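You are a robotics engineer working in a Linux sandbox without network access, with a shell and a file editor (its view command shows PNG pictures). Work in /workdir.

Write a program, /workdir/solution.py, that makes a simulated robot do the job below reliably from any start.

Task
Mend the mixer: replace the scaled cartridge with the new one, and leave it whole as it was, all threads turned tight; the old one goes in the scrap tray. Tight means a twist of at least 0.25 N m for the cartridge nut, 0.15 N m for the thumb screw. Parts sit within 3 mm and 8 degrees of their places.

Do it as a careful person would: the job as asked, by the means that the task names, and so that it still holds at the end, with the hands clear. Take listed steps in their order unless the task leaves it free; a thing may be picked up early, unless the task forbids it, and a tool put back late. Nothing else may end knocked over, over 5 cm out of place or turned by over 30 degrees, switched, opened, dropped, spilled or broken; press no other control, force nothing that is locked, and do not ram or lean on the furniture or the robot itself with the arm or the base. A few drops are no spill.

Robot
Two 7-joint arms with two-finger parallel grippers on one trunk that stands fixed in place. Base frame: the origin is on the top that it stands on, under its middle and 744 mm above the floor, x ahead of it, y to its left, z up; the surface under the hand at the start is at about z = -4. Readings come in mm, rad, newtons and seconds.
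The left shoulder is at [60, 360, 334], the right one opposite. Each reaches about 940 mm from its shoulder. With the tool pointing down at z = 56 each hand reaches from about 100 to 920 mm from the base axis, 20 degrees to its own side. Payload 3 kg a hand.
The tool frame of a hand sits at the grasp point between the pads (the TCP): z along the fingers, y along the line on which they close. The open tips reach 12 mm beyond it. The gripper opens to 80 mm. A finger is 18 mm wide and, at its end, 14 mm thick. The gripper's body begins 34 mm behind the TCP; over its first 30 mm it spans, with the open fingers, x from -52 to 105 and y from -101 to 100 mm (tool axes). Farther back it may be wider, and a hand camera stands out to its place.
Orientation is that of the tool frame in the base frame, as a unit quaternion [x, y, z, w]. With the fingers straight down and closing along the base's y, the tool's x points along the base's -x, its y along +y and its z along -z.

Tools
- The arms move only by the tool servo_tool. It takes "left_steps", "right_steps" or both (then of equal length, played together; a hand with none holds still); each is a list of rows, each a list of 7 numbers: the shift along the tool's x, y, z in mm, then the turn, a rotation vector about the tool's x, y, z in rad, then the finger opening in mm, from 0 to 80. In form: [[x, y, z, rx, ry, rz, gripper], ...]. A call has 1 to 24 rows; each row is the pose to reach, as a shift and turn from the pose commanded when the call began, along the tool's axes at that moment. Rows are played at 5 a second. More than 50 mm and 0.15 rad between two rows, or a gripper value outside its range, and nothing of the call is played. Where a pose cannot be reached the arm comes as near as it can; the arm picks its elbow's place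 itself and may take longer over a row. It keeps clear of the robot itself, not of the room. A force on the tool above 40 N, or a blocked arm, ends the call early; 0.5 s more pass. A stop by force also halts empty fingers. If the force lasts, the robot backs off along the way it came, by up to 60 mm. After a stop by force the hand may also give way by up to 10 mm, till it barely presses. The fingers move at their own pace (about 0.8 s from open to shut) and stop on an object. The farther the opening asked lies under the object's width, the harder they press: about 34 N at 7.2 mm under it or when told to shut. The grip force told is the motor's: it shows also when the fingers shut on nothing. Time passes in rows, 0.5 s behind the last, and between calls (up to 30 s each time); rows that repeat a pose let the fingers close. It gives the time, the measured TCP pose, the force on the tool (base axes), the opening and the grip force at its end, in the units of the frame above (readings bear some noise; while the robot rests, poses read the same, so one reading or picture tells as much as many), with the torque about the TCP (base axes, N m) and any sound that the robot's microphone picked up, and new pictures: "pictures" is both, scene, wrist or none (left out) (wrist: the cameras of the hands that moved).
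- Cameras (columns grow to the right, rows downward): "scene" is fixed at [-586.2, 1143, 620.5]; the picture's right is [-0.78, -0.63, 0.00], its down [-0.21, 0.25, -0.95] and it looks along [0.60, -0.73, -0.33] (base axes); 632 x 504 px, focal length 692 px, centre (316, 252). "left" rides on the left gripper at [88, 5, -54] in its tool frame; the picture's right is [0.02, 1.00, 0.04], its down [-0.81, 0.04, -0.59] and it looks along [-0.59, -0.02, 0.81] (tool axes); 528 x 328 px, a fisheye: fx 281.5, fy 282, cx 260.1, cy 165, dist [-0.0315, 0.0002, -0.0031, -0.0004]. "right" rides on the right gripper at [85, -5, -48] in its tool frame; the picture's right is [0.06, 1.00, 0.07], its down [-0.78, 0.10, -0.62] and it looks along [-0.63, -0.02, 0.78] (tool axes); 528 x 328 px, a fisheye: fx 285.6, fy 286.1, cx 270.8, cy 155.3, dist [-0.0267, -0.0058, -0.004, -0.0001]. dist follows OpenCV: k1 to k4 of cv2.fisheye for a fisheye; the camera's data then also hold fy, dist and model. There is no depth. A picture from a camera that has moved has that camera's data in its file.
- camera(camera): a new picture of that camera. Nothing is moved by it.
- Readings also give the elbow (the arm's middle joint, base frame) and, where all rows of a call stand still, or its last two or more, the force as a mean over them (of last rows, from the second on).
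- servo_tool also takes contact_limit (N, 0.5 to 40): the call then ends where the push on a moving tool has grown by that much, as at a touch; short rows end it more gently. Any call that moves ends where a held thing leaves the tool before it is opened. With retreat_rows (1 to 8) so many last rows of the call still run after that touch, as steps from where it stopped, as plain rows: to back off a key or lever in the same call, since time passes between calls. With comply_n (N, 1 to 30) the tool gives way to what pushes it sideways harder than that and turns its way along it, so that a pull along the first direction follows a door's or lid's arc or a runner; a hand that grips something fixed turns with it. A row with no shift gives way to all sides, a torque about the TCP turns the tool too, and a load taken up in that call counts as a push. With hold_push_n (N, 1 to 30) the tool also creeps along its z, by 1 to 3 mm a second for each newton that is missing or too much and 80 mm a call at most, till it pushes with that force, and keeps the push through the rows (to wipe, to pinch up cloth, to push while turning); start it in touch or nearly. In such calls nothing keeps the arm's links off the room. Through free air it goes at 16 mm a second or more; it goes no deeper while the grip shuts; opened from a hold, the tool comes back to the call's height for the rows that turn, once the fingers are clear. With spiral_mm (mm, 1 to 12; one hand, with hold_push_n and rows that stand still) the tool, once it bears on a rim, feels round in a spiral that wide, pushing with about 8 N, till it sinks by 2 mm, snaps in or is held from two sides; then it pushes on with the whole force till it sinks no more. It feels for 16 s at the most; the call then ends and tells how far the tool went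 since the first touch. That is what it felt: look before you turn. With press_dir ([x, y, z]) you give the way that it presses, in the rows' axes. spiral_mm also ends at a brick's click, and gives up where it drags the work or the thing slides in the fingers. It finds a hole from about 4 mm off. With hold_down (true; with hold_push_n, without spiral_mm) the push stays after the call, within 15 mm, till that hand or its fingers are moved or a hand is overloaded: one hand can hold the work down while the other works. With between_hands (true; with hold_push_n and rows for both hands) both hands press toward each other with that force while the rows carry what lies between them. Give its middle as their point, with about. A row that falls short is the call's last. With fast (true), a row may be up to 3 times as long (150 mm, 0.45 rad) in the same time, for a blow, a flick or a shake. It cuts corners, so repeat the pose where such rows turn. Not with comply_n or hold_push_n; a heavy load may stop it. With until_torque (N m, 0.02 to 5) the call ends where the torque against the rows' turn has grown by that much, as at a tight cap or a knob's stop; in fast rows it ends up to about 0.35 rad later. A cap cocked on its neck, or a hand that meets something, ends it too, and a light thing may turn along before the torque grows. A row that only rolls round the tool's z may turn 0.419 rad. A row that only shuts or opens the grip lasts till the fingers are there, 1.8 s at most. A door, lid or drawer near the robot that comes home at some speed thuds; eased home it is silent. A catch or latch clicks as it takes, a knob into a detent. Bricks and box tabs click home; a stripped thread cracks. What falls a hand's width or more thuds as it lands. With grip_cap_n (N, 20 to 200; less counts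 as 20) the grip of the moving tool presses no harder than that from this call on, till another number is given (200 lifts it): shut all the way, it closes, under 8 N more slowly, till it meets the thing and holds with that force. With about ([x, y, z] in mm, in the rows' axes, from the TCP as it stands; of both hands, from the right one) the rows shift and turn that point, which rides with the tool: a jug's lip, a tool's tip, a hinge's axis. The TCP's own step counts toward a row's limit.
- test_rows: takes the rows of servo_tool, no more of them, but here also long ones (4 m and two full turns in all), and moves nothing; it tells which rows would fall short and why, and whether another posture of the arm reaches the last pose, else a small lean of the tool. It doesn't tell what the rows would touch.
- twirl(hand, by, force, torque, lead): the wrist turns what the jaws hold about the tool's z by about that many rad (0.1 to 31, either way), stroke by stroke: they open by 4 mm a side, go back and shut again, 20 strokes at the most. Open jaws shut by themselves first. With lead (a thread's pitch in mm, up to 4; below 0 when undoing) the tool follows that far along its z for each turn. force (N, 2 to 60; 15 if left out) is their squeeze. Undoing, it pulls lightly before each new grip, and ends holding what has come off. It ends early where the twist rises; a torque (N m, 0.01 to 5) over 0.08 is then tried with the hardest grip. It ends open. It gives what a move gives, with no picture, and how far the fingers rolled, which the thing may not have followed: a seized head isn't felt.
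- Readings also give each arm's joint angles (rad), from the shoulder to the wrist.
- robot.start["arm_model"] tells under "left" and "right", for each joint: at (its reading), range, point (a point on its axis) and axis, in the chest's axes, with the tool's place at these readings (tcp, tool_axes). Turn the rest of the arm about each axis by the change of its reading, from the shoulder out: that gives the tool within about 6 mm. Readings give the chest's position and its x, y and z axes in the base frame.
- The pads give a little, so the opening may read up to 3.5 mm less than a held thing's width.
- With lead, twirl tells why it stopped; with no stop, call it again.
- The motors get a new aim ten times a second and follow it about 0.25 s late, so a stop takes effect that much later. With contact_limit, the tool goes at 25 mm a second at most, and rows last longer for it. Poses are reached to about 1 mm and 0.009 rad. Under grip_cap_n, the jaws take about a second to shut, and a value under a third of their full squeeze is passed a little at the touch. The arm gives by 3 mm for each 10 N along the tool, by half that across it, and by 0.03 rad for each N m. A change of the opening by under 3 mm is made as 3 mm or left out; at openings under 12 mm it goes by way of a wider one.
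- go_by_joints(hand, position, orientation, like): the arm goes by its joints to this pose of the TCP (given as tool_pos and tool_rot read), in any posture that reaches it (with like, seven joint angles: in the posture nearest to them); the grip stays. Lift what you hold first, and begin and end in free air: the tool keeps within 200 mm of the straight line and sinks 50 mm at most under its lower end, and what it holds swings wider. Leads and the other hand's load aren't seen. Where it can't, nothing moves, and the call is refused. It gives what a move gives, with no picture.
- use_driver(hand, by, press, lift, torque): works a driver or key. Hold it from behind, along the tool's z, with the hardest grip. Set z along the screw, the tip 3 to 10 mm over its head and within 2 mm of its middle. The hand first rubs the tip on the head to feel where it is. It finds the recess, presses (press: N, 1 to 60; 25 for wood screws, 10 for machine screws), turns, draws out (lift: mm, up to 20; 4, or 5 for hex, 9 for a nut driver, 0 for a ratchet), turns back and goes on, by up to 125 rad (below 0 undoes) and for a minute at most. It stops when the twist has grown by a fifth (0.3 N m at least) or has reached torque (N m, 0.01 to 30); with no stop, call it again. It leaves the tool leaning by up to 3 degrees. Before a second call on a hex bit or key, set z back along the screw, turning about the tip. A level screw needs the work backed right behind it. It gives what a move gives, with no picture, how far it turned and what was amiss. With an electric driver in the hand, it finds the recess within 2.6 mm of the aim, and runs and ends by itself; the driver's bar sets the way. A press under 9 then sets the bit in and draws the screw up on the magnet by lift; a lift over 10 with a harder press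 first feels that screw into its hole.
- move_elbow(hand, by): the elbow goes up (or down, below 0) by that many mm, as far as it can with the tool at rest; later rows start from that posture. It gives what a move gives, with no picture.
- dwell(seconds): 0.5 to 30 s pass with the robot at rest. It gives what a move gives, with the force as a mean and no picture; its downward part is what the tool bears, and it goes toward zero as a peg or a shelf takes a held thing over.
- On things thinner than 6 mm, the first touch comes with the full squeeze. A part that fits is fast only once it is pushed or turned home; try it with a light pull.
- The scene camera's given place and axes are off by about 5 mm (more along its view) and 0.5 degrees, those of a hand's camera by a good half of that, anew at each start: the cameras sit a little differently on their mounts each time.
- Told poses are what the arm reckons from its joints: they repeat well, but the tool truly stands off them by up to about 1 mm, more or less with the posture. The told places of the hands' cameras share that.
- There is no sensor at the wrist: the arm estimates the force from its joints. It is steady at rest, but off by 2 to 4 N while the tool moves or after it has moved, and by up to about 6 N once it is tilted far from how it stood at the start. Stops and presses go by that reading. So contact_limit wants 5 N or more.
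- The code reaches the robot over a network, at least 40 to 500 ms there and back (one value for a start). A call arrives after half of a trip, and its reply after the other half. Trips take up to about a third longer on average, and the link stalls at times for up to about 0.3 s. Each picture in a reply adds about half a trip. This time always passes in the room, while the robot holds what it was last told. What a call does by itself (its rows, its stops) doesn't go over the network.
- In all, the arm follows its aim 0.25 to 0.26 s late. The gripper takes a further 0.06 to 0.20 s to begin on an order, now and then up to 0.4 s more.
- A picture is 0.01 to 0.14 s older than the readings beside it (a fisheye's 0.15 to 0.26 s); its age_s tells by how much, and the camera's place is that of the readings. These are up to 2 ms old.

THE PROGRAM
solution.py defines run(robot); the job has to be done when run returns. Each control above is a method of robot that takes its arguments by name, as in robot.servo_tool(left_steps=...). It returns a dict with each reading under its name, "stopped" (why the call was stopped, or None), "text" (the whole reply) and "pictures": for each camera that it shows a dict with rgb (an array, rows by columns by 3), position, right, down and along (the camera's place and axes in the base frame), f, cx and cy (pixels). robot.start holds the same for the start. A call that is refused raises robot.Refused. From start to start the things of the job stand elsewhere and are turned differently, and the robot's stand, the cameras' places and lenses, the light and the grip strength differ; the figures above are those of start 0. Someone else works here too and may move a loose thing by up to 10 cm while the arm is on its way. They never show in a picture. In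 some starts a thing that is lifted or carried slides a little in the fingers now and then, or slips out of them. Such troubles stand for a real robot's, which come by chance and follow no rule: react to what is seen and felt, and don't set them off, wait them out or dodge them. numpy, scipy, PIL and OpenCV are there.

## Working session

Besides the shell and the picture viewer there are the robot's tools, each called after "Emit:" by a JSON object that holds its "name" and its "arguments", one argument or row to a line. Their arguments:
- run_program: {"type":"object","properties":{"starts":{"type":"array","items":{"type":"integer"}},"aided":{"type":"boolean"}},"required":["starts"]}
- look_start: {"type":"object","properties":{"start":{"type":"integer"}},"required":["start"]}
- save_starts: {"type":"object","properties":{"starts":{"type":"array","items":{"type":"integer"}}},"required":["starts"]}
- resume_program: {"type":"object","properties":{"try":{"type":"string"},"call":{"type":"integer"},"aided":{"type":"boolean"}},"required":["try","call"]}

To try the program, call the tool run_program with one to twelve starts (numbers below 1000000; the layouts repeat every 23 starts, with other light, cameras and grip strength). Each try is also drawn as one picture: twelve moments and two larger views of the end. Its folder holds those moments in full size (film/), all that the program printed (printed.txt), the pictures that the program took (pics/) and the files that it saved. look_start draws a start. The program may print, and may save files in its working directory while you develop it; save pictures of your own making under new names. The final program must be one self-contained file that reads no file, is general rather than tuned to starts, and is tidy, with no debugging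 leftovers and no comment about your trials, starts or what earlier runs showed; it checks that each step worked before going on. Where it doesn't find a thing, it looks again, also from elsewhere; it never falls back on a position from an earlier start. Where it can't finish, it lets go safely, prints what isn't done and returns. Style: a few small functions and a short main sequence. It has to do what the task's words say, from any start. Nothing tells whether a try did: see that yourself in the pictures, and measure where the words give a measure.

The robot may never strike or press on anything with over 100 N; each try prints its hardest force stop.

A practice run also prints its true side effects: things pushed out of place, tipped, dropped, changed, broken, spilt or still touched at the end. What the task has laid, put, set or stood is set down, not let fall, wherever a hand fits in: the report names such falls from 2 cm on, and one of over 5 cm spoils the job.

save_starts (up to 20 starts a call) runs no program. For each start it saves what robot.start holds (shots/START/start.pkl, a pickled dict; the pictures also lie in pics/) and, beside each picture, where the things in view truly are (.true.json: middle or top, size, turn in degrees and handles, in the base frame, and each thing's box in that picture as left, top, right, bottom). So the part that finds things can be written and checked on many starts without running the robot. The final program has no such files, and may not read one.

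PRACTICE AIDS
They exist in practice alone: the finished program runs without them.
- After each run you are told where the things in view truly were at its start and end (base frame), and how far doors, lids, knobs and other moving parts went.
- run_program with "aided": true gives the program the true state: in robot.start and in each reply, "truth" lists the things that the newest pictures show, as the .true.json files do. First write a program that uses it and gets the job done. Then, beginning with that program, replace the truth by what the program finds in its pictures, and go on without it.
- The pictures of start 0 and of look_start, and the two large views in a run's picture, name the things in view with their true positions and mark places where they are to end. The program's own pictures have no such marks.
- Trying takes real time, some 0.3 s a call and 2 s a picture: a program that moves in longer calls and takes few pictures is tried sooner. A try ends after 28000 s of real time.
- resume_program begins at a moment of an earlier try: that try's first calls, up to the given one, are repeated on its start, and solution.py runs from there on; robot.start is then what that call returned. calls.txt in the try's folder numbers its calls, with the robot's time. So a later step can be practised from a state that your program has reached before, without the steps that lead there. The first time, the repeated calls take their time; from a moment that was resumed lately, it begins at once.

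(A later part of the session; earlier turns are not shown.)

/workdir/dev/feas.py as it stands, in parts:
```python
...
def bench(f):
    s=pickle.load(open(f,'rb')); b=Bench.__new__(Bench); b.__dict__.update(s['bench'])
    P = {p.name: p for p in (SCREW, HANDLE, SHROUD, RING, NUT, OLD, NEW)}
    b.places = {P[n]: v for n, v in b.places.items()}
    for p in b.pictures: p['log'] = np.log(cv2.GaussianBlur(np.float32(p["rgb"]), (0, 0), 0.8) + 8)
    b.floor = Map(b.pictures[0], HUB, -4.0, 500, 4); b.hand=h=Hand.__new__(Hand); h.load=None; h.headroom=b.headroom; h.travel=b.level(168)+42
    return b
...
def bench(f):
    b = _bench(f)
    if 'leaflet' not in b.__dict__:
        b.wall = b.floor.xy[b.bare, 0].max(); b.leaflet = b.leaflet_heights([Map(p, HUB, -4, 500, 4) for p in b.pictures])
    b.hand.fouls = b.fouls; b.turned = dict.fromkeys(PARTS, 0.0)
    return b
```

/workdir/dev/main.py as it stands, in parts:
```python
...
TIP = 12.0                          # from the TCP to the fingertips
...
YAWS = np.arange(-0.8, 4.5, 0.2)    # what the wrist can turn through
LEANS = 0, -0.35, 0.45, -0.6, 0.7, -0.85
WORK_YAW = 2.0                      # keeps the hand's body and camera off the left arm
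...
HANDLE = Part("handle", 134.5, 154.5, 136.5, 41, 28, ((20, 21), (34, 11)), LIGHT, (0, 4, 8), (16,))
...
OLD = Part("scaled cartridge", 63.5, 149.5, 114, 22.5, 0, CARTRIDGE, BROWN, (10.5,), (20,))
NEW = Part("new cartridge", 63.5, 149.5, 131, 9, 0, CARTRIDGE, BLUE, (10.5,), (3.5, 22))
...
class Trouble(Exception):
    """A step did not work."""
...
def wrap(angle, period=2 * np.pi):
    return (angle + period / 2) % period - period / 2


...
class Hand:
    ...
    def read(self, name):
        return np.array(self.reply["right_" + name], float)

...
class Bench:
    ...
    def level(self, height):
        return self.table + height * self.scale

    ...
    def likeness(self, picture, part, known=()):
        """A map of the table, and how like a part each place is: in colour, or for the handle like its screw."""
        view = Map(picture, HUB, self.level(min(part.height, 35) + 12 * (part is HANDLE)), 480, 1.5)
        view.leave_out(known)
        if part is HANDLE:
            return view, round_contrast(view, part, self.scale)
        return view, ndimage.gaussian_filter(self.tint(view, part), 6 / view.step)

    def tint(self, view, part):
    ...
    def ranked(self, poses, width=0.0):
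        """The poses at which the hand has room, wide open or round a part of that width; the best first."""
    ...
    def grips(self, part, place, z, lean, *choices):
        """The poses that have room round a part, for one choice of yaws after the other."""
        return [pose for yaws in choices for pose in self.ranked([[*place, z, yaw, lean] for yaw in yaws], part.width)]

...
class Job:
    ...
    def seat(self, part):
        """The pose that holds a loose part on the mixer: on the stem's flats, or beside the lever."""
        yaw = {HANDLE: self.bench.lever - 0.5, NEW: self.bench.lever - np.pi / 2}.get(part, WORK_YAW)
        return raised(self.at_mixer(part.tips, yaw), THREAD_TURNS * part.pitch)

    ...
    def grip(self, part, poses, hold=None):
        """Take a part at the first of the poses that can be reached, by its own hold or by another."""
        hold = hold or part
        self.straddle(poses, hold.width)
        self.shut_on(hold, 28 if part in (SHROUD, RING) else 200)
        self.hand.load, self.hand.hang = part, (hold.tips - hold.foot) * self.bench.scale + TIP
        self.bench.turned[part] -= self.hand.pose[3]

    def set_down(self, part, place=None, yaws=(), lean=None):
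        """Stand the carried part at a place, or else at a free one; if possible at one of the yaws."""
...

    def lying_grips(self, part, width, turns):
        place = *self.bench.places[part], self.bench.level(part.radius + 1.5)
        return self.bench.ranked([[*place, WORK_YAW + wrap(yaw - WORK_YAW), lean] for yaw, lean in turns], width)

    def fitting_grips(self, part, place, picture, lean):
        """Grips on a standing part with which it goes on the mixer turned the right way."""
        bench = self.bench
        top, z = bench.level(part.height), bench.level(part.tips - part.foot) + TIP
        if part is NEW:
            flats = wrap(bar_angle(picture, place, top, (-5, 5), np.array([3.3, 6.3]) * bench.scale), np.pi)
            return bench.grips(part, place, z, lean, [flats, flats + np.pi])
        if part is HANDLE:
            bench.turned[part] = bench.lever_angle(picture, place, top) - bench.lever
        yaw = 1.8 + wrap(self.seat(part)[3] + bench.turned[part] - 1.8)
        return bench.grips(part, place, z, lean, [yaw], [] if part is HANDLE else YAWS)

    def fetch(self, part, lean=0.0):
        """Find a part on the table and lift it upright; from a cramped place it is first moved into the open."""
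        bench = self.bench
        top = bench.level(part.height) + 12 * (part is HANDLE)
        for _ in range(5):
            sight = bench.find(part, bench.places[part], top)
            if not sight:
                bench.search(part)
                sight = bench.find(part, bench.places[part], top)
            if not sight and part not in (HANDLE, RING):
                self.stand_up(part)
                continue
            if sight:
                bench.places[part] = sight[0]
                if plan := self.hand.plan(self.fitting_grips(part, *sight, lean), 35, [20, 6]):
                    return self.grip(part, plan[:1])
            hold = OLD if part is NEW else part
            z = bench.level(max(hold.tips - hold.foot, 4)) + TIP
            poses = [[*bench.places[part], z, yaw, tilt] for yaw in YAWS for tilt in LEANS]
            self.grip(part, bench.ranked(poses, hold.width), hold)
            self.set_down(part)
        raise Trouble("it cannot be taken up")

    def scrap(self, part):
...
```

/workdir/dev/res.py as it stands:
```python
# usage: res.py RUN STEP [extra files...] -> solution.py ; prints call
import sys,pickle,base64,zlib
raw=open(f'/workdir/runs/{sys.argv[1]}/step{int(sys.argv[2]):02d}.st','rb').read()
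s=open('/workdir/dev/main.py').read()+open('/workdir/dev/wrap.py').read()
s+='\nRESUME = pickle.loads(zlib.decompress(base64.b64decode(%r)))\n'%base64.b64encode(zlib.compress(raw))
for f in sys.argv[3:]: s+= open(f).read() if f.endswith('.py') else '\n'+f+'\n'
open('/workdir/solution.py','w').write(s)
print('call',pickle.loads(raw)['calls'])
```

View /tmp/a.png

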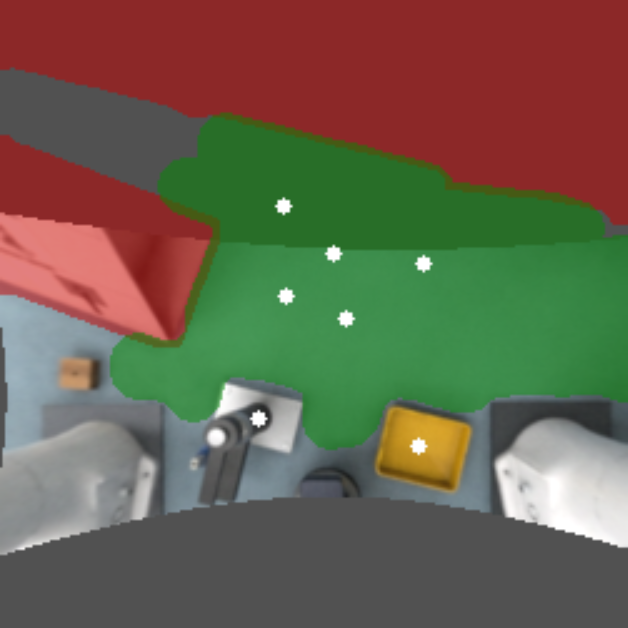

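```bash
cd /workdir; python - <<'E'
s=open('dev/main.py').read()
def rep(a,b):
    global s
    assert s.count(a)==1,a
    s=s.replace(a,b)
rep('''        if part is HANDLE:
            yaws = [WORK_YAW - np.clip(wrap(bench.turned[part] + WORK_YAW), -2, 2)]
        poses = bench.grips(part, place, bench.table + hand.hang, hand.pose[4] if lean is None else lean, yaws, YAWS)
''','''        lean = hand.pose[4] if lean is None else lean
        as_fitted = [WORK_YAW - np.clip(wrap(bench.turned[part] + WORK_YAW), -2, 2)] if part is HANDLE else []
        poses = bench.grips(part, place, bench.table + hand.hang, lean, as_fitted, yaws, YAWS)
''')
rep('''            return bench.grips(part, place, z, lean, [flats, flats + np.pi])
''','''            bench.turned[part] = flats - self.seat(part)[3]
            return bench.grips(part, place, z, lean, [flats, flats + np.pi])
''')
rep('''            hold = OLD if part is NEW else part
            z = bench.level(max(hold.tips - hold.foot, 4)) + TIP
            poses = [[*bench.places[part], z, yaw, tilt] for yaw in YAWS for tilt in LEANS]
            self.grip(part, bench.ranked(poses, hold.width), hold)
            self.set_down(part)
        raise Trouble("it cannot be taken up")
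''','''            self.stand_in_the_open(part)
        raise Trouble("it cannot be taken up")
''')
rep('''    def lying_grips(self, part, width, turns):
''','''    def stand_in_the_open(self, part):
        """Take a standing part any way round, and set it down in free room, turned toward an easy fitting grip."""
        bench, (hold, period) = self.bench, (OLD, np.pi) if part is NEW else (part, 2 * np.pi)
        z = bench.level(max(hold.tips - hold.foot, 4)) + TIP
        poses = [[*bench.places[part], z, yaw, lean] for yaw in YAWS for lean in LEANS]
        self.grip(part, bench.ranked(poses, hold.width), hold)
        awry = wrap(self.seat(part)[3] + bench.turned[part], period)
        self.set_down(part, yaws=[WORK_YAW - np.clip(awry, -0.7, 0.7)])

    def lying_grips(self, part, width, turns):
''')
open('dev/main.py','w').write(s)
E
awk 'length>120{print FNR": "length}' dev/main.py; echo "spy(Job, 'lay_in_the_open'); spy(Job, 'stand_in_the_open'); spy(Job, 'shut_on', lambda out, job, *a: ST['step'] in ('refit', 'scrap') and log('gripped', fmt(job.hand.pose), job.hand.held), quiet=True)" >> dev/wrap.py; python dev/res.py 112_start520 9 LAST=9;  echo "def tell(*a): pass" >> solution.py; cat dev/x11.py
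```

```text
call 288

# resume straight after a slip: recover, then go on
_att2 = Job.attempt
def attempt2(job, step, part):
    if ST['k'] + 1 == RESUME['k']:
        restore(job, RESUME); ST.update(step=step.__name__, part=part, tag='x'); job.hand.load = part; job.hand.held = 40
        job.bench.spots = RESUME['bench']['spots']
        try: job.recover(part)
        except Trouble as e: log('PRINT', e)
        tell(job, part, 'recovered'); tell(job, SCREW, 'recovered')
        RESUME['bench']['places'] = {p.name: v for p, v in job.bench.places.items()}
    return _att2(job, step, part)
Job.attempt = attempt2
spy(Job, 'level_handle', lambda out, job: (tell(job, HANDLE, 'level'), tell(job, SCREW, 'level'))); spy(Job, 'release', lambda out, job, *a: tell(job, ST['part'], 'released'), quiet=True)
```

Emit:
{"name": "resume_program", "arguments": {
  "try": "112_start520",
  "call": 288,
  "aided": true
}}

```text
start 520: the program ran to its end; ended at 593 s after 73 calls; force stops 1, the hardest at 40 N; side effects: none; picture: runs/113_start520/film.png
truly, at the start (base frame, mm): new cartridge middle [84.0, 172.0, 35.0], turned -12.0 degrees; mixer handle middle [105.0, 117.0, 130.0], turned -104.0 degrees; tap shroud middle [135.0, 109.0, 109.0], turned -104.0 degrees; thumb screw middle [135.0, 109.0, 140.0], turned -162.0 degrees; scrap top [89.0, -146.0, -1.0], turned -104.0 degrees; leaflet middle [421.0, 410.0, 129.0], turned -111.0 degrees; screw rest middle [207.0, 385.0, 4.0], turned -94.0 degrees
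truly, at the end (base frame, mm): new cartridge middle [135.0, 110.0, 95.0], turned -104.0 degrees; mixer handle middle [293.0, 67.0, 4.0], turned -106.0 degrees; tap shroud middle [292.0, -32.0, 6.0], turned -104.0 degrees; thumb screw middle [323.0, 58.0, 13.0], turned 167.0 degrees; scaled cartridge middle [90.0, -148.0, 39.0], turned -3.0 degrees; scrap top [89.0, -146.0, -1.0], turned -104.0 degrees; scrap tray middle [89.0, -146.0, 11.0], turned -104.0 degrees; screw rest middle [207.0, 385.0, 4.0], turned -94.0 degrees; leaflet middle [421.0, 410.0, 129.0], turned -111.0 degrees
```

```bash
cd /workdir; cut -c1-130 runs/113_start520/log.txt | head -30; python dev/res.py 112_start546 9 LAST=9 "RESUME['bench']['places']['new cartridge'] = np.array([400., 120.])";  echo "def tell(*a): pass" >> solution.py
```

```text
    0  STEP 9 refit new cartridge call 289
    0    find new cartridge, [88.5 171.5], 75.67
  498      -> ([84.2 172.0], {}) 
  498      TRUE [84.0, 172.0, 35.0] yaw -12.0 tilt 0 err [0.25 0.00]
  498    bar_angle -> 2.92 
  498    stand_in_the_open new cartridge
  522      gripped [84.2 172.0 54.6 1.40 0.00] 20.2
  531      lower -> -0.18 
  535    find new cartridge, [472.0 68.0], 75.67
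  546      -> ([472.8 70.0], {}) 
  546      TRUE [472.0, 69.0, 35.0] yaw -18.0 tilt 0 err [0.75 1.00]
  546    bar_angle -> 2.83 
  562     gripped [472.8 70.0 70.4 2.83 0.00] 8.0
  578   lower -> 0.57 
  589     STOP stopped in row 17 (right hand): the force on the tool passed its limit at 40 N (the readings are from after the sto
  589    lower -> 0.33 
  592    lower -> 0.23 
  593   feel -> 0.23 
  593  END
call 275
```

Emit:
{"name": "resume_program", "arguments": {
  "try": "111_start546",
  "call": 356,
  "aided": true
}}

```text
start 546: the program ran to its end; ended at 774 s after 319 calls; force stops 0; side effects: none; picture: runs/114_start546/film.png
truly, at the start (base frame, mm): new cartridge middle [96.0, 170.0, 32.0], turned -23.0 degrees; mixer handle middle [155.0, 62.0, 128.0], turned -101.0 degrees; tap shroud middle [186.0, 57.0, 106.0], turned -101.0 degrees; thumb screw middle [186.0, 57.0, 138.0], turned 66.0 degrees; scrap top [173.0, -145.0, -5.0], turned -103.0 degrees; leaflet middle [507.0, 351.0, 129.0], turned -102.0 degrees; screw rest middle [282.0, 376.0, 15.0], turned -174.0 degrees
truly, at the end (base frame, mm): new cartridge middle [408.0, 117.0, 8.0], turned -130.0 degrees; limiter ring middle [441.0, -80.0, -4.0], turned -100.0 degrees; mixer handle middle [337.0, 4.0, 1.0], turned -94.0 degrees; cartridge nut middle [412.0, -223.0, 0.0], turned -5.0 degrees; tap shroud middle [337.0, -96.0, 3.0], turned -100.0 degrees; thumb screw middle [370.0, 2.0, 9.0], turned 41.0 degrees; scaled cartridge middle [174.0, -145.0, 36.0], turned -20.0 degrees; scrap top [173.0, -145.0, -5.0], turned -103.0 degrees; screw rest middle [282.0, 376.0, 15.0], turned -174.0 degrees; leaflet middle [507.0, 351.0, 129.0], turned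 -102.0 degrees; scrap tray middle [173.0, -145.0, 6.0], turned -103.0 degrees
```

```bash
cd /workdir; cut -c1-130 runs/114_start546/log.txt | head -50
```

```text
    0  STEP 9 refit new cartridge call 276
    0    find new cartridge, [400.0 120.0], 73.04
  496      TRUE [408.0, 117.0, 8.0] yaw -130.0 tilt 90 err None
  496    search new cartridge
  518      FELL found [379.5 129.5]
  518      TRUE FELL new cartridge [408.0, 117.0, 8.0] yaw -130.0 tilt 90 [-14.0, 30.0]
  518    find new cartridge, [379.5 129.5], 73.04
  538      TRUE [408.0, 117.0, 8.0] yaw -130.0 tilt 90 err None
  538    stand_up new cartridge
  540     find_lying -> 5.60 
  540     lay_in_the_open new cartridge, 5.60
  543         TROUBLE in approach no way to reach it [327.3 129.4 131.6 3.20 0.50] open 37.4 call 345 
  543  PRINT refit new cartridge: no way to reach it
  543  recover new cartridge
  544    find new cartridge, [421.0 107.8], 73.04
  553      TRUE [408.0, 117.0, 8.0] yaw -130.0 tilt 90 err None
  553    search new cartridge
  576      FELL found [379.5 129.5]
  576      TRUE FELL new cartridge [408.0, 117.0, 8.0] yaw -130.0 tilt 90 [-14.0, 30.0]
  576    find new cartridge, [379.5 129.5], 73.04
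  595      TRUE [408.0, 117.0, 8.0] yaw -130.0 tilt 90 err None
  595    stand_up new cartridge
  598     find_lying -> 5.60 
  598     lay_in_the_open new cartridge, 5.60
  600         TROUBLE in approach no way to reach it [327.3 129.4 131.6 3.20 0.50] open 37.4 call 407 
  600  PRINT refit new cartridge: no way to reach it
  600  recover new cartridge
  601    find new cartridge, [421.0 107.8], 73.04
  610      TRUE [408.0, 117.0, 8.0] yaw -130.0 tilt 90 err None
  610    search new cartridge
  633      FELL found [379.5 129.5]
  633      TRUE FELL new cartridge [408.0, 117.0, 8.0] yaw -130.0 tilt 90 [-14.0, 30.0]
  633    find new cartridge, [379.5 129.5], 73.04
  652      TRUE [408.0, 117.0, 8.0] yaw -130.0 tilt 90 err None
  652    stand_up new cartridge
  655     find_lying -> 5.60 
  655     lay_in_the_open new cartridge, 5.60
  657         TROUBLE in approach no way to reach it [327.3 129.4 131.6 3.20 0.50] open 37.4 call 469 
  657  PRINT refit new cartridge: no way to reach it
  657  recover new cartridge
  658    find new cartridge, [421.0 107.8], 73.04
  668      TRUE [408.0, 117.0, 8.0] yaw -130.0 tilt 90 err None
  668    search new cartridge
  691      FELL found [379.5 129.5]
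  691      TRUE FELL new cartridge [408.0, 117.0, 8.0] yaw -130.0 tilt 90 [-14.0, 30.0]
  691    find new cartridge, [379.5 129.5], 73.04
  710      TRUE [408.0, 117.0, 8.0] yaw -130.0 tilt 90 err None
  710    stand_up new cartridge
  713     find_lying -> 5.60 
  713     lay_in_the_open new cartridge, 5.60
```

```bash
cd /workdir; diff dev/main_v17.py dev/main.py; wc -l dev/main.py; ls dev | head -80
```

```text
9c9
< from itertools import cycle
---
> from itertools import cycle, product
670,672c670,672
<         if part is HANDLE:
<             yaws = [WORK_YAW - np.clip(wrap(bench.turned[part] + WORK_YAW), -2, 2)]
<         poses = bench.grips(part, place, bench.table + hand.hang, hand.pose[4] if lean is None else lean, yaws, YAWS)
---
>         lean = hand.pose[4] if lean is None else lean
>         as_fitted = [WORK_YAW - np.clip(wrap(bench.turned[part] + WORK_YAW), -2, 2)] if part is HANDLE else []
>         poses = bench.grips(part, place, bench.table + hand.hang, lean, as_fitted, yaws, YAWS)
796c796
<         for back, yaw, width in holds:
---
>         for skew, (back, yaw, width) in product((0, 0.3, -0.3, 0.6, -0.6), holds):    # the jaws turn it into line
798c798
<             poses = self.lying_grips(part, width, [(yaw + by, lean) for by in (0, np.pi) for lean in LEANS])
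---
>             poses = self.lying_grips(part, width, [(yaw + skew + by, lean) for by in (0, np.pi) for lean in LEANS])
805c805,814
<         self.set_down(part, place, [WORK_YAW + wrap(yaw + pose[3] - way - WORK_YAW) for pose in roomy[:5]])
---
>         self.set_down(part, place, [WORK_YAW + wrap(yaw + pose[3] - way - skew - WORK_YAW) for pose in roomy[:5]])
> 
>     def stand_in_the_open(self, part):
>         """Take a standing part any way round, and set it down in free room, turned toward an easy fitting grip."""
>         bench, (hold, period) = self.bench, (OLD, np.pi) if part is NEW else (part, 2 * np.pi)
>         z = bench.level(max(hold.tips - hold.foot, 4)) + TIP
>         poses = [[*bench.places[part], z, yaw, lean] for yaw in YAWS for lean in LEANS]
>         self.grip(part, bench.ranked(poses, hold.width), hold)
>         awry = wrap(self.seat(part)[3] + bench.turned[part], period)
>         self.set_down(part, yaws=[WORK_YAW - np.clip(awry, -0.7, 0.7)])
816a826
>             bench.turned[part] = flats - self.seat(part)[3]
839,843c849
<             hold = OLD if part is NEW else part
<             z = bench.level(max(hold.tips - hold.foot, 4)) + TIP
<             poses = [[*bench.places[part], z, yaw, tilt] for yaw in YAWS for tilt in LEANS]
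<             self.grip(part, bench.ranked(poses, hold.width), hold)
<             self.set_down(part)
---
>             self.stand_in_the_open(part)
993 dev/main.py
arm.py
dbg.py
e1.py
e2.py
e3.py
e4.py
e5.py
e6.py
e7.py
e8.py
e9.py
ed.py
feas.py
inj.py
inj2.py
lay.py
lf.py
lib0.py
lying.py
lying2.py
m.png
m1.png
main.py
main_v1.py
main_v10.py
main_v11.py
main_v12.py
main_v13.py
main_v14.py
main_v15.py
main_v16.py
main_v17.py
main_v2.py
main_v3.py
main_v4.py
main_v5.py
main_v6.py
main_v7.py
main_v8.py
main_v9.py
mont.py
moved.py
off.py
ov.py
ov0.png
ov1.png
ov2.png
ov3.png
probe.py
res.py
rt.py
s128.py
scan.pkl
scan.py
see.py
slips.py
smoke.py
snap.sh
srch.py
srch2.py
sum.sh
sum2.sh
sum3.sh
t1.py
t2.py
t3.py
tl.py
ts.py
vis0.py
wrap.py
x1.py
x10.py
x11.py
x12.py
x2.py
x2a.py
x2b.py
x2c.py
x2d.py
x3.py
```

```bash
cd /workdir; sed -n 1,420p dev/main.py
```

```text
"""Mend the mixer: strip it, scrap the scaled cartridge, fit the new one and build it up again.

The right hand does the work. A pose is (x, y, z, yaw, lean): the yaw is about the vertical, the
lean about the line on which the fingers close. Lengths are in mm.
"""
import re
from contextlib import suppress
from dataclasses import dataclass, replace
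from itertools import cycle, product

import cv2
import numpy as np
from scipy import ndimage, signal
from scipy.spatial.transform import Rotation

TIP = 12.0                          # from the TCP to the fingertips
SLACK = 16.0                        # by how much the open jaws are wider than a part
HUB = np.array([300.0, 20.0])       # a place before the robot where the hand can turn freely
RIGHT_BASE, LEFT_BASE = np.array([60.0, -360.0]), np.array([60.0, 360.0])
STRETCH = 380.0                     # with the wrist nearer to its base than this, the elbow swings out
YAWS = np.arange(-0.8, 4.5, 0.2)    # what the wrist can turn through
LEANS = 0, -0.35, 0.45, -0.6, 0.7, -0.85
WORK_YAW = 2.0                      # keeps the hand's body and camera off the left arm
LOOK_LEAN = 0.5                     # brings what is under the camera into its view
SURVEY = [((400, 170, 470), 2.8), ((400, 0, 470), np.pi / 2), ((200, -30, 470), 0.0), ((200, 170, 470), 0.0)]
SECTIONS = (-20, 20, 101, -34), (65, 105, 30, -34), (-52, 65, 25, -46), (-32, 32, 101, -90), (-52, 105, 45, -150)
BODY = np.array([(x, y, z) for back, front, side, z in SECTIONS
                 for x in np.linspace(back, front, 5) for y in np.linspace(-side, side, 11)])
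FINGER = np.array([(x, y, z) for x in (-9, 0, 9) for y, z in ((0, TIP), (14, TIP), (16, -8), (35, -28))])

LIGHT, RED, BROWN, YELLOW, BLUE = (1 / 3, 1 / 3, 1 / 3), (1, -1, 0), (3, -3.9, 0.9), (0.5, 0.5, -1), (-1, 0, 1)


@dataclass(frozen=True)
class Part:
    """A part at the mixer's nominal size; heights are over the table, with the part fitted."""
    name: str
    foot: float
    top: float
    tips: float         # how far down the fingertips reach to grip it
    width: float        # between the fingers
    core: float         # opening at which the fingertips bear on its top
    shape: tuple        # from the foot up: the heights at which its radius changes, with that radius
    tint: tuple         # the colour in which it stands out
    on: tuple           # radii at which it shows that colour from above
    off: tuple          # radii at which it does not
    pitch: float = 0.0
    tight: float = 0.0
    spread: float = 3.0     # by how much a grip on it may read too wide

    @property
    def height(self):
        return self.top - self.foot

    @property
    def radius(self):
        return self.shape[0][1]


CARTRIDGE = (39, 17.5), (65, 11.5), (86, 9)
SCREW = Part("thumb screw", 141.5, 168.3, 158.3, 21, 0, ((27, 11),), LIGHT, (0, 4, 7), (15,), 0.8, 0.15)
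HANDLE = Part("handle", 134.5, 154.5, 136.5, 41, 28, ((20, 21), (34, 11)), LIGHT, (0, 4, 8), (16,))
SHROUD = Part("shroud", 110, 134.3, 116.7, 46.5, 24, ((20, 23), (24, 19)), LIGHT, (14,), (8,))
RING = Part("limiter ring", 121, 130, 122.2, 32, 26, ((9, 16),), RED, (14,), (5, 22))
NUT = Part("cartridge nut", 102, 121, 113, 37, 28, ((19, 18.5),), YELLOW, (15,), (3, 25), 1.5, 0.25)
OLD = Part("scaled cartridge", 63.5, 149.5, 114, 22.5, 0, CARTRIDGE, BROWN, (10.5,), (20,))
NEW = Part("new cartridge", 63.5, 149.5, 131, 9, 0, CARTRIDGE, BLUE, (10.5,), (3.5, 22))
PARTS = HANDLE, SHROUD, RING, NUT, OLD, NEW
RIM, SPOUT, THREAD_TURNS = 110.0, (55.0, 85.0), 3.6


class Trouble(Exception):
    """A step did not work."""


class FellShort(Trouble):
    """The arm did not reach a pose."""


def wrap(angle, period=2 * np.pi):
    return (angle + period / 2) % period - period / 2


def heading(angle):
    return np.array([np.cos(angle), np.sin(angle)])


def turn(vector):
    return Rotation.from_rotvec(vector).as_matrix()


def tool_axes(yaw, lean=0.0):
    return turn([0, 0, yaw]) @ np.diag([-1.0, 1.0, -1.0]) @ turn([0, lean, 0])


def raised(pose, by):
    return pose + np.array([0, 0, by, 0, 0])


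def backed(pose, height):
    """The pose drawn back up to a height, about along the fingers."""
    along = tool_axes(pose[3], np.clip(pose[4], -0.6, 0.6))[:, 2]
    return pose + np.array([*along * max(height - pose[2], 0) / along[2], 0, 0])


def wrist_from(place, pose):
    return np.linalg.norm(pose[:2] - 220 * tool_axes(*pose[3:])[:2, 2] - place)


def wrist_joint(pose):
    """Points along the arm's wrist joint, which lies behind the hand and out toward the elbow."""
    along = tool_axes(*pose[3:])[:, 2]
    hinge = np.cross([*RIGHT_BASE, 600] - pose[:3], along)
    hinge /= np.linalg.norm(hinge)
    return pose[:3] - 207 * along + 88 * np.cross(along, hinge) + np.outer(range(-80, 81, 40), hinge)


def swing(robot, hand, place, z, yaw, joints):
    """Take a hand, fingers down, to a pose in the posture that is nearest to the joint angles."""
    return robot.go_by_joints(hand=hand, position=[*place.tolist(), z], like=np.array(joints).tolist(),
                              orientation=Rotation.from_matrix(tool_axes(yaw)).as_quat().tolist())


class Hand:
    """Moves the right hand and keeps track of the pose that it was last told."""

    def __init__(self, robot):
        self.robot, self.reply = robot, robot.start
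        self.grip = min(80.0, float(self.read("opening")))
        self.held = 0.0         # the width of what it grips
        self.load = None        # the part that it carries
        self.hang = 0.0         # how far that part reaches under the TCP
        self.travel = 235.0     # a height at which the empty hand clears the work
        self.fouls = None       # tells whether the hand or the wrist would meet something at a pose
        self.headroom = None    # gives the least height at which it clears the work with its load
        self.resync()
        self.way_in = self.pose

    def read(self, name):
        return np.array(self.reply["right_" + name], float)

    @property
    def pos(self):
        return self.read("tool_pos")

    @property
    def axes(self):
        return Rotation.from_quat(self.read("tool_rot")).as_matrix()

    def resync(self):
        self.aim, self.aim_axes = self.pos, self.axes
        near = 1.0 - self.read("joint angles")[6]
        yaw = near + wrap(np.arctan2(-self.axes[0, 1], self.axes[1, 1]) - near)
        along = tool_axes(yaw).T @ self.axes[:, 2]
        self.pose = np.array([*self.pos, yaw, np.arctan2(along[0], along[2])])

    def path(self, route, step=45.0):
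        poses = [self.pose]
        for goal in route:
            gap = goal - poses[-1]
            count = int(max(np.linalg.norm(gap[:3]) / step, np.linalg.norm(gap[3:]) / 0.125, -gap[2] / 22)) + 1
            poses += list(np.linspace(poses[-1], goal, count + 1)[1:])
        return poses[1:]

    def rows(self, poses):
        rows = [np.zeros(7)]
        for pose in poses:
            spin = Rotation.from_matrix(self.aim_axes.T @ tool_axes(*pose[3:])).as_rotvec()
            if np.linalg.norm(spin - rows[-1][3:6]) > np.pi:
                spin *= 1 - 2 * np.pi / np.linalg.norm(spin)
            rows.append([*self.aim_axes.T @ (pose[:3] - self.aim), *spin, self.grip])
        return np.array(rows[1:]).tolist()

    def play(self, rows, **limits):
        """Play rows; tell whether one of the limits stopped them."""
        self.reply = self.robot.servo_tool(right_steps=rows, **limits)
        why = self.reply["stopped"] or ("a pose is out of reach" if "out of reach" in self.reply["text"] else "")
        if self.read("opening") < self.held - 3:
            why = "the held thing left the tool"
        if why:
            self.resync()
            if "out of reach" in why:
                raise FellShort(why)
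            if "left the tool" in why or not limits:
                raise Trouble(why)
        else:
            self.aim = self.aim + self.aim_axes @ rows[-1][:3]
            self.aim_axes = self.aim_axes @ turn(rows[-1][3:6])
        return bool(why)

    def move(self, *route, step=45.0, **limits):
        """Go through the poses or until a touch; after a move in free air, the measured pose trims the aim."""
        poses = self.path(route, step)
        while poses:
            tilted = [tool_axes(*pose[3:])[:, 2] @ self.aim_axes[:, 2] < np.cos(0.15) for pose in poses[:23]]
            count = [*tilted, True].index(True) + 1
            now, poses = poses[:count], poses[count:]
            if self.play(self.rows(now), **limits):
                return
            self.pose = now[-1]
            if limits and self.pos[2] > self.pose[2] + 1.5:
                return self.rise(self.pos[2] - self.pose[2])
            if any(tilted):
                self.mind_elbow()
        if step > 10:
            slant = Rotation.from_matrix(self.axes @ self.aim_axes.T).as_rotvec()
            self.aim, self.aim_axes = self.aim + 0.3 * (self.pos - self.aim), turn(0.3 * slant) @ self.aim_axes

    def mind_elbow(self):
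        """Raise the elbow again if tilting the hand has swung it toward the wall or the mast."""
        (x, y), elbow = self.pos[:2] - RIGHT_BASE, self.read("elbow")[:2] - RIGHT_BASE
        if not -110 < elbow @ [y, -x] / np.hypot(x, y) < 70:
            self.reply = self.robot.move_elbow(hand="right", by=200)

    def rise(self, by):
        self.move(raised(self.pose, by), step=8)

    def lower(self, pose, force=8.0):
        """Come down on a pose until something bears the hand, also at a harder push; tell how far over it that is."""
        for more in (0, 4, 4, 4):
            before = self.pos[2]
            self.move(raised(pose, -6 - 0.3 * force), step=min(2, 45 / force), contact_limit=min(force + more, 31))
            if self.pos[2] < pose[2] + 1.5 or (more and self.pos[2] > before - 1):
                break
        return self.pos[2] - pose[2]

    def roll(self, yaw, pace=0.41, **limits):
        by = self.pose[3] - yaw
        count = min(int(abs(by) / pace) + 1, 24)
        if not self.play([[0, 0, 0, 0, 0, by * (k + 1) / count, self.grip] for k in range(count)], **limits):
            self.pose = np.array([*self.pose[:3], yaw, self.pose[4]])

    def jaws(self, opening, squeeze=200):
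        self.grip, self.held = min(float(opening), 80.0), 0.0
        for _ in range(3):
            if not self.play([[0, 0, 0, 0, 0, 0, self.grip]] * 2, grip_cap_n=squeeze):
                break
        return float(self.read("opening"))

    def reachable(self, poses):
        """How many of the poses the arm reaches one after the other."""
        short = re.search(r"short: row (\d+)", self.robot.test_rows(right_steps=self.rows(poses))["text"])
        return int(short.group(1)) - 1 if short else len(poses)

    def roll_range(self, pose):
        """The lowest and the highest yaw that the hand reaches at a pose and a little over and under it."""
        ends = []
        for way in (-1, 1):
            yaws = WORK_YAW + way * np.linspace(0, 2.2, 16)
            count = min(self.reachable([np.array([*raised(pose, by)[:3], yaw, 0]) for yaw in yaws]) for by in (-4, 9))
            ends.append(yaws[max(count - 2, 0)])
        return ends

    def routes(self, goal):
        """Ways to a pose, the plainest first: high over the work, or with a load as low as there is room."""
        near = np.linalg.norm(goal[:2] - self.pose[:2]) < 8 and abs(goal[4] - self.pose[4]) < 0.05
        height = max(goal[2], self.pose[2]) if near else self.travel
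        high, low = ([backed(pose, height - less) for pose in (self.pose, goal)] for less in (0, 22))
        outward = (self.pose + goal)[:2] / 2 - RIGHT_BASE
        hub, bow = ([np.array([*place, *pose[2:]]) for pose in high]
                    for place in (HUB, RIGHT_BASE + (STRETCH + 30) * outward / np.linalg.norm(outward)))
        detours = [[], hub, [raised(self.way_in, high[0][2] - self.way_in[2]), hub[1]], bow]
        if self.load:
            halfway = np.array([*(self.pose + goal)[:3] / 2, *max(self.pose, goal, key=self.headroom)[3:]])
            return (self.skim([*way, goal]) for way in [[halfway], *detours])
        ways = [high] if near else [*([high[0], *way, high[1]] for way in detours), low]
        return [np.repeat(way, 2, 0) for way in ways]

    def skim(self, way):
        """A route that draws the load gently up and takes it along a way just clear of things."""
        level = self.path([raised(pose, self.pose[2] - pose[2]) for pose in (self.pose, *way)])
        poses = [raised(pose, self.headroom(pose) - pose[2]) for pose in level]
        draw = [raised(self.pose, by) for by in (1, 3, 7, 14, 26, 44) if by < poses[0][2] - self.pose[2] - 6]
        return [*draw, *poses, poses[-1]]

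    def plan(self, poses, over, margins):
        """The first pose that is within reach with the widest of the margins, and a route to a point over it."""
        for margin in margins:
            for pose in np.array(poses, float):
                spare = [pose + [*margin * heading(k * np.pi / 2), -6, 0.05 * (-1) ** k, 0] for k in range(4)]
                for route in self.routes(raised(pose, over)):
                    path = self.path([*route, raised(pose, over)])
                    stretch = [wrist_from(RIGHT_BASE, step) for step in path]
                    if min(stretch) < min(STRETCH, stretch[0], stretch[-1]) - 40 or any(map(self.fouls, spare + path)):
                        continue
                    trial = path[::-(len(path) // 20 + 1)][::-1] + spare
                    missed = len(trial) - self.reachable(trial)
                    if not missed:
                        return pose, route
                    if missed <= len(spare):
                        break
        return None

    def unwind(self):
        """Bring the arm back to its plain posture, in which it is free to move and the elbow stays off the wall."""
        with suppress(Trouble):
            self.move(backed(self.pose, self.travel - 22))
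        self.reply = swing(self.robot, "right", HUB, 330, WORK_YAW, [1, -0.2, 0, 2.3, 0, 1, 1 - WORK_YAW])
        self.resync()

    def approach(self, poses, over=0.0, margins=(20, 1)):
        """Travel to a point over the first pose that is well within reach, planning anew on the way if need be."""
        upper_arm, _, forearm, wrist = self.read("joint angles")[2:6]
        stuck = abs(forearm) > 1.8 or wrist < -0.1 or (abs(upper_arm) > 0.9 and not self.held)
        for _ in range(5 if len(poses) else 0):
            if stuck:
                self.unwind()
            if plan := self.plan(poses, over, margins):
                pose, route = plan
                self.way_in = route[-3]
                with suppress(FellShort):
                    self.move(*route, raised(pose, over))
                    return pose
            elif stuck:
                break
            stuck = not plan
        raise Trouble("no way to reach it")


def project(picture, points):
    """Fisheye pixels of points in the base frame."""
    ray = (points - picture["position"]) @ np.array([picture[k] for k in ("right", "down", "along")]).T
    aside = np.linalg.norm(ray[..., :2], axis=-1, keepdims=True) + 1e-9
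    angle = np.arctan2(aside, ray[..., 2:])
    angle = angle * np.polyval([*picture["dist"][::-1], 1.0], angle ** 2)
    return ray[..., :2] / aside * angle * [picture["f"], picture["fy"]] + [picture["cx"], picture["cy"]]


def sample(picture, xy, z):
    """Log colours on a grid of places at height z, and where the picture shows them."""
    pixels = project(picture, np.insert(xy, 2, z, -1)).astype(np.float32)
    colour = cv2.remap(picture["log"], pixels, None, cv2.INTER_LINEAR, borderMode=cv2.BORDER_REPLICATE)
    return colour, np.all((pixels > [30, 1]) & (pixels < picture["limits"]), -1)


class Map:
    """A picture laid out on a level square; rows run along x, columns along y."""

    def __init__(self, picture, centre, z, half, step):
        ticks = np.arange(-round(half / step), round(half / step) + 1) * float(step)
        self.step, self.z, self.eye = step, z, picture["position"]
        self.xy = np.stack(np.meshgrid(centre[0] + ticks, centre[1] + ticks, indexing="ij"), -1)
        self.colour, self.shown = sample(picture, self.xy, z)

    def away(self, place):
        return np.hypot(self.xy[:, :1, 0] - place[0], self.xy[:1, :, 1] - place[1])

    def leave_out(self, drums):
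        """Count what upright drums hide as not shown."""
        for place, radius, foot, top in drums:
            for gain in (self.eye[2] - self.z) / (self.eye[2] - np.linspace(foot, top, 4)).clip(1):
                self.shown &= self.away(self.eye[:2] + gain * (place - self.eye[:2])) > gain * (radius + 8)

    def circles(self, radii):
        n = int(max(radii) / self.step) + 1
        radius = np.hypot(*np.mgrid[-n:n + 1, -n:n + 1])
        return np.uint8(np.any([abs(radius - r / self.step) <= 0.5 for r in radii], 0))

    def slopes(self, blur):
        smooth = cv2.GaussianBlur(self.colour, (0, 0), blur / self.step)
        return np.dstack(np.gradient(smooth, self.step, axis=(0, 1)))

    def depth(self, mask):
        """Distance of each cell from the nearest one outside the mask."""
        return ndimage.distance_transform_edt(mask) * self.step

    def peak(self, score):
        best = np.argmax(score)
        return float(score.flat[best]), self.xy.reshape(-1, 2)[best]


def best(matches):
    """The place of the match with the highest score."""
    return max(matches, key=lambda match: match[0])[1]


def round_contrast(view, part, scale):
    """By what contrast each place looks like the middle of the part's top."""
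    tint = view.colour @ np.float32(part.tint)
    contrast = (cv2.erode(tint, view.circles(np.multiply(part.on, scale)))
                - cv2.dilate(tint, view.circles(np.multiply(part.off, scale))))
    return contrast * (view.depth(np.pad(view.shown[1:-1, 1:-1], 1)) > max(part.on + part.off))


def middle(picture, place, z, radius):
    """The point near a place about which the edges within the radius are symmetric."""
    view = Map(picture, place, z, radius + 2, 0.25)
    edges = view.slopes(0.5) * np.clip(radius + 1 - view.away(place), 0, 1)[..., None]
    mirrored = -signal.fftconvolve(edges, edges, mode="same", axes=(0, 1)).sum(-1)
    return (place + view.peak(mirrored * (view.away(place) < 8))[1]) / 2


def bar_angle(picture, place, z, length, half_width):
    """The direction of a bar that runs through a place, from its two mirrored edges."""
    along, across = np.meshgrid(np.linspace(*length, 20), np.linspace(*half_width, 12), indexing="ij")

    def edge(angle, side):
        xy = place + along[..., None] * heading(angle) + side * across[..., None] * heading(angle + np.pi / 2)
        colour, shown = sample(picture, xy, z)
        return (np.diff(colour, axis=1) * shown[:, 1:, None]).mean(0)

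    return max(np.radians(np.arange(0, 360, 0.5)), key=lambda a: (edge(a, 1) * edge(a, -1)).sum())


class Bench:
    """Looks for things and keeps what is known of the table."""

    def __init__(self, hand):
        self.hand, hand.headroom, hand.fouls = hand, self.headroom, self.fouls
        self.mount_error = np.zeros(3)
        self.mount = hand.axes.T @ (self.picture()["position"] - hand.pos)
        self.table, self.scale, self.lever = -4.0, 1.0, np.pi
        self.axis = self.tray = self.leaflet = None
        self.places = {}        # of the parts that are off the mixer
        self.turned = dict.fromkeys(PARTS, 0.0)     # since it came off; for the load, less the hand's yaw
        self.shifts = cycle([(0, 0, 0), (-30, 60, 20), (-30, -60, 20)])     # each survey looks from elsewhere

    def level(self, height):
        return self.table + height * self.scale
```

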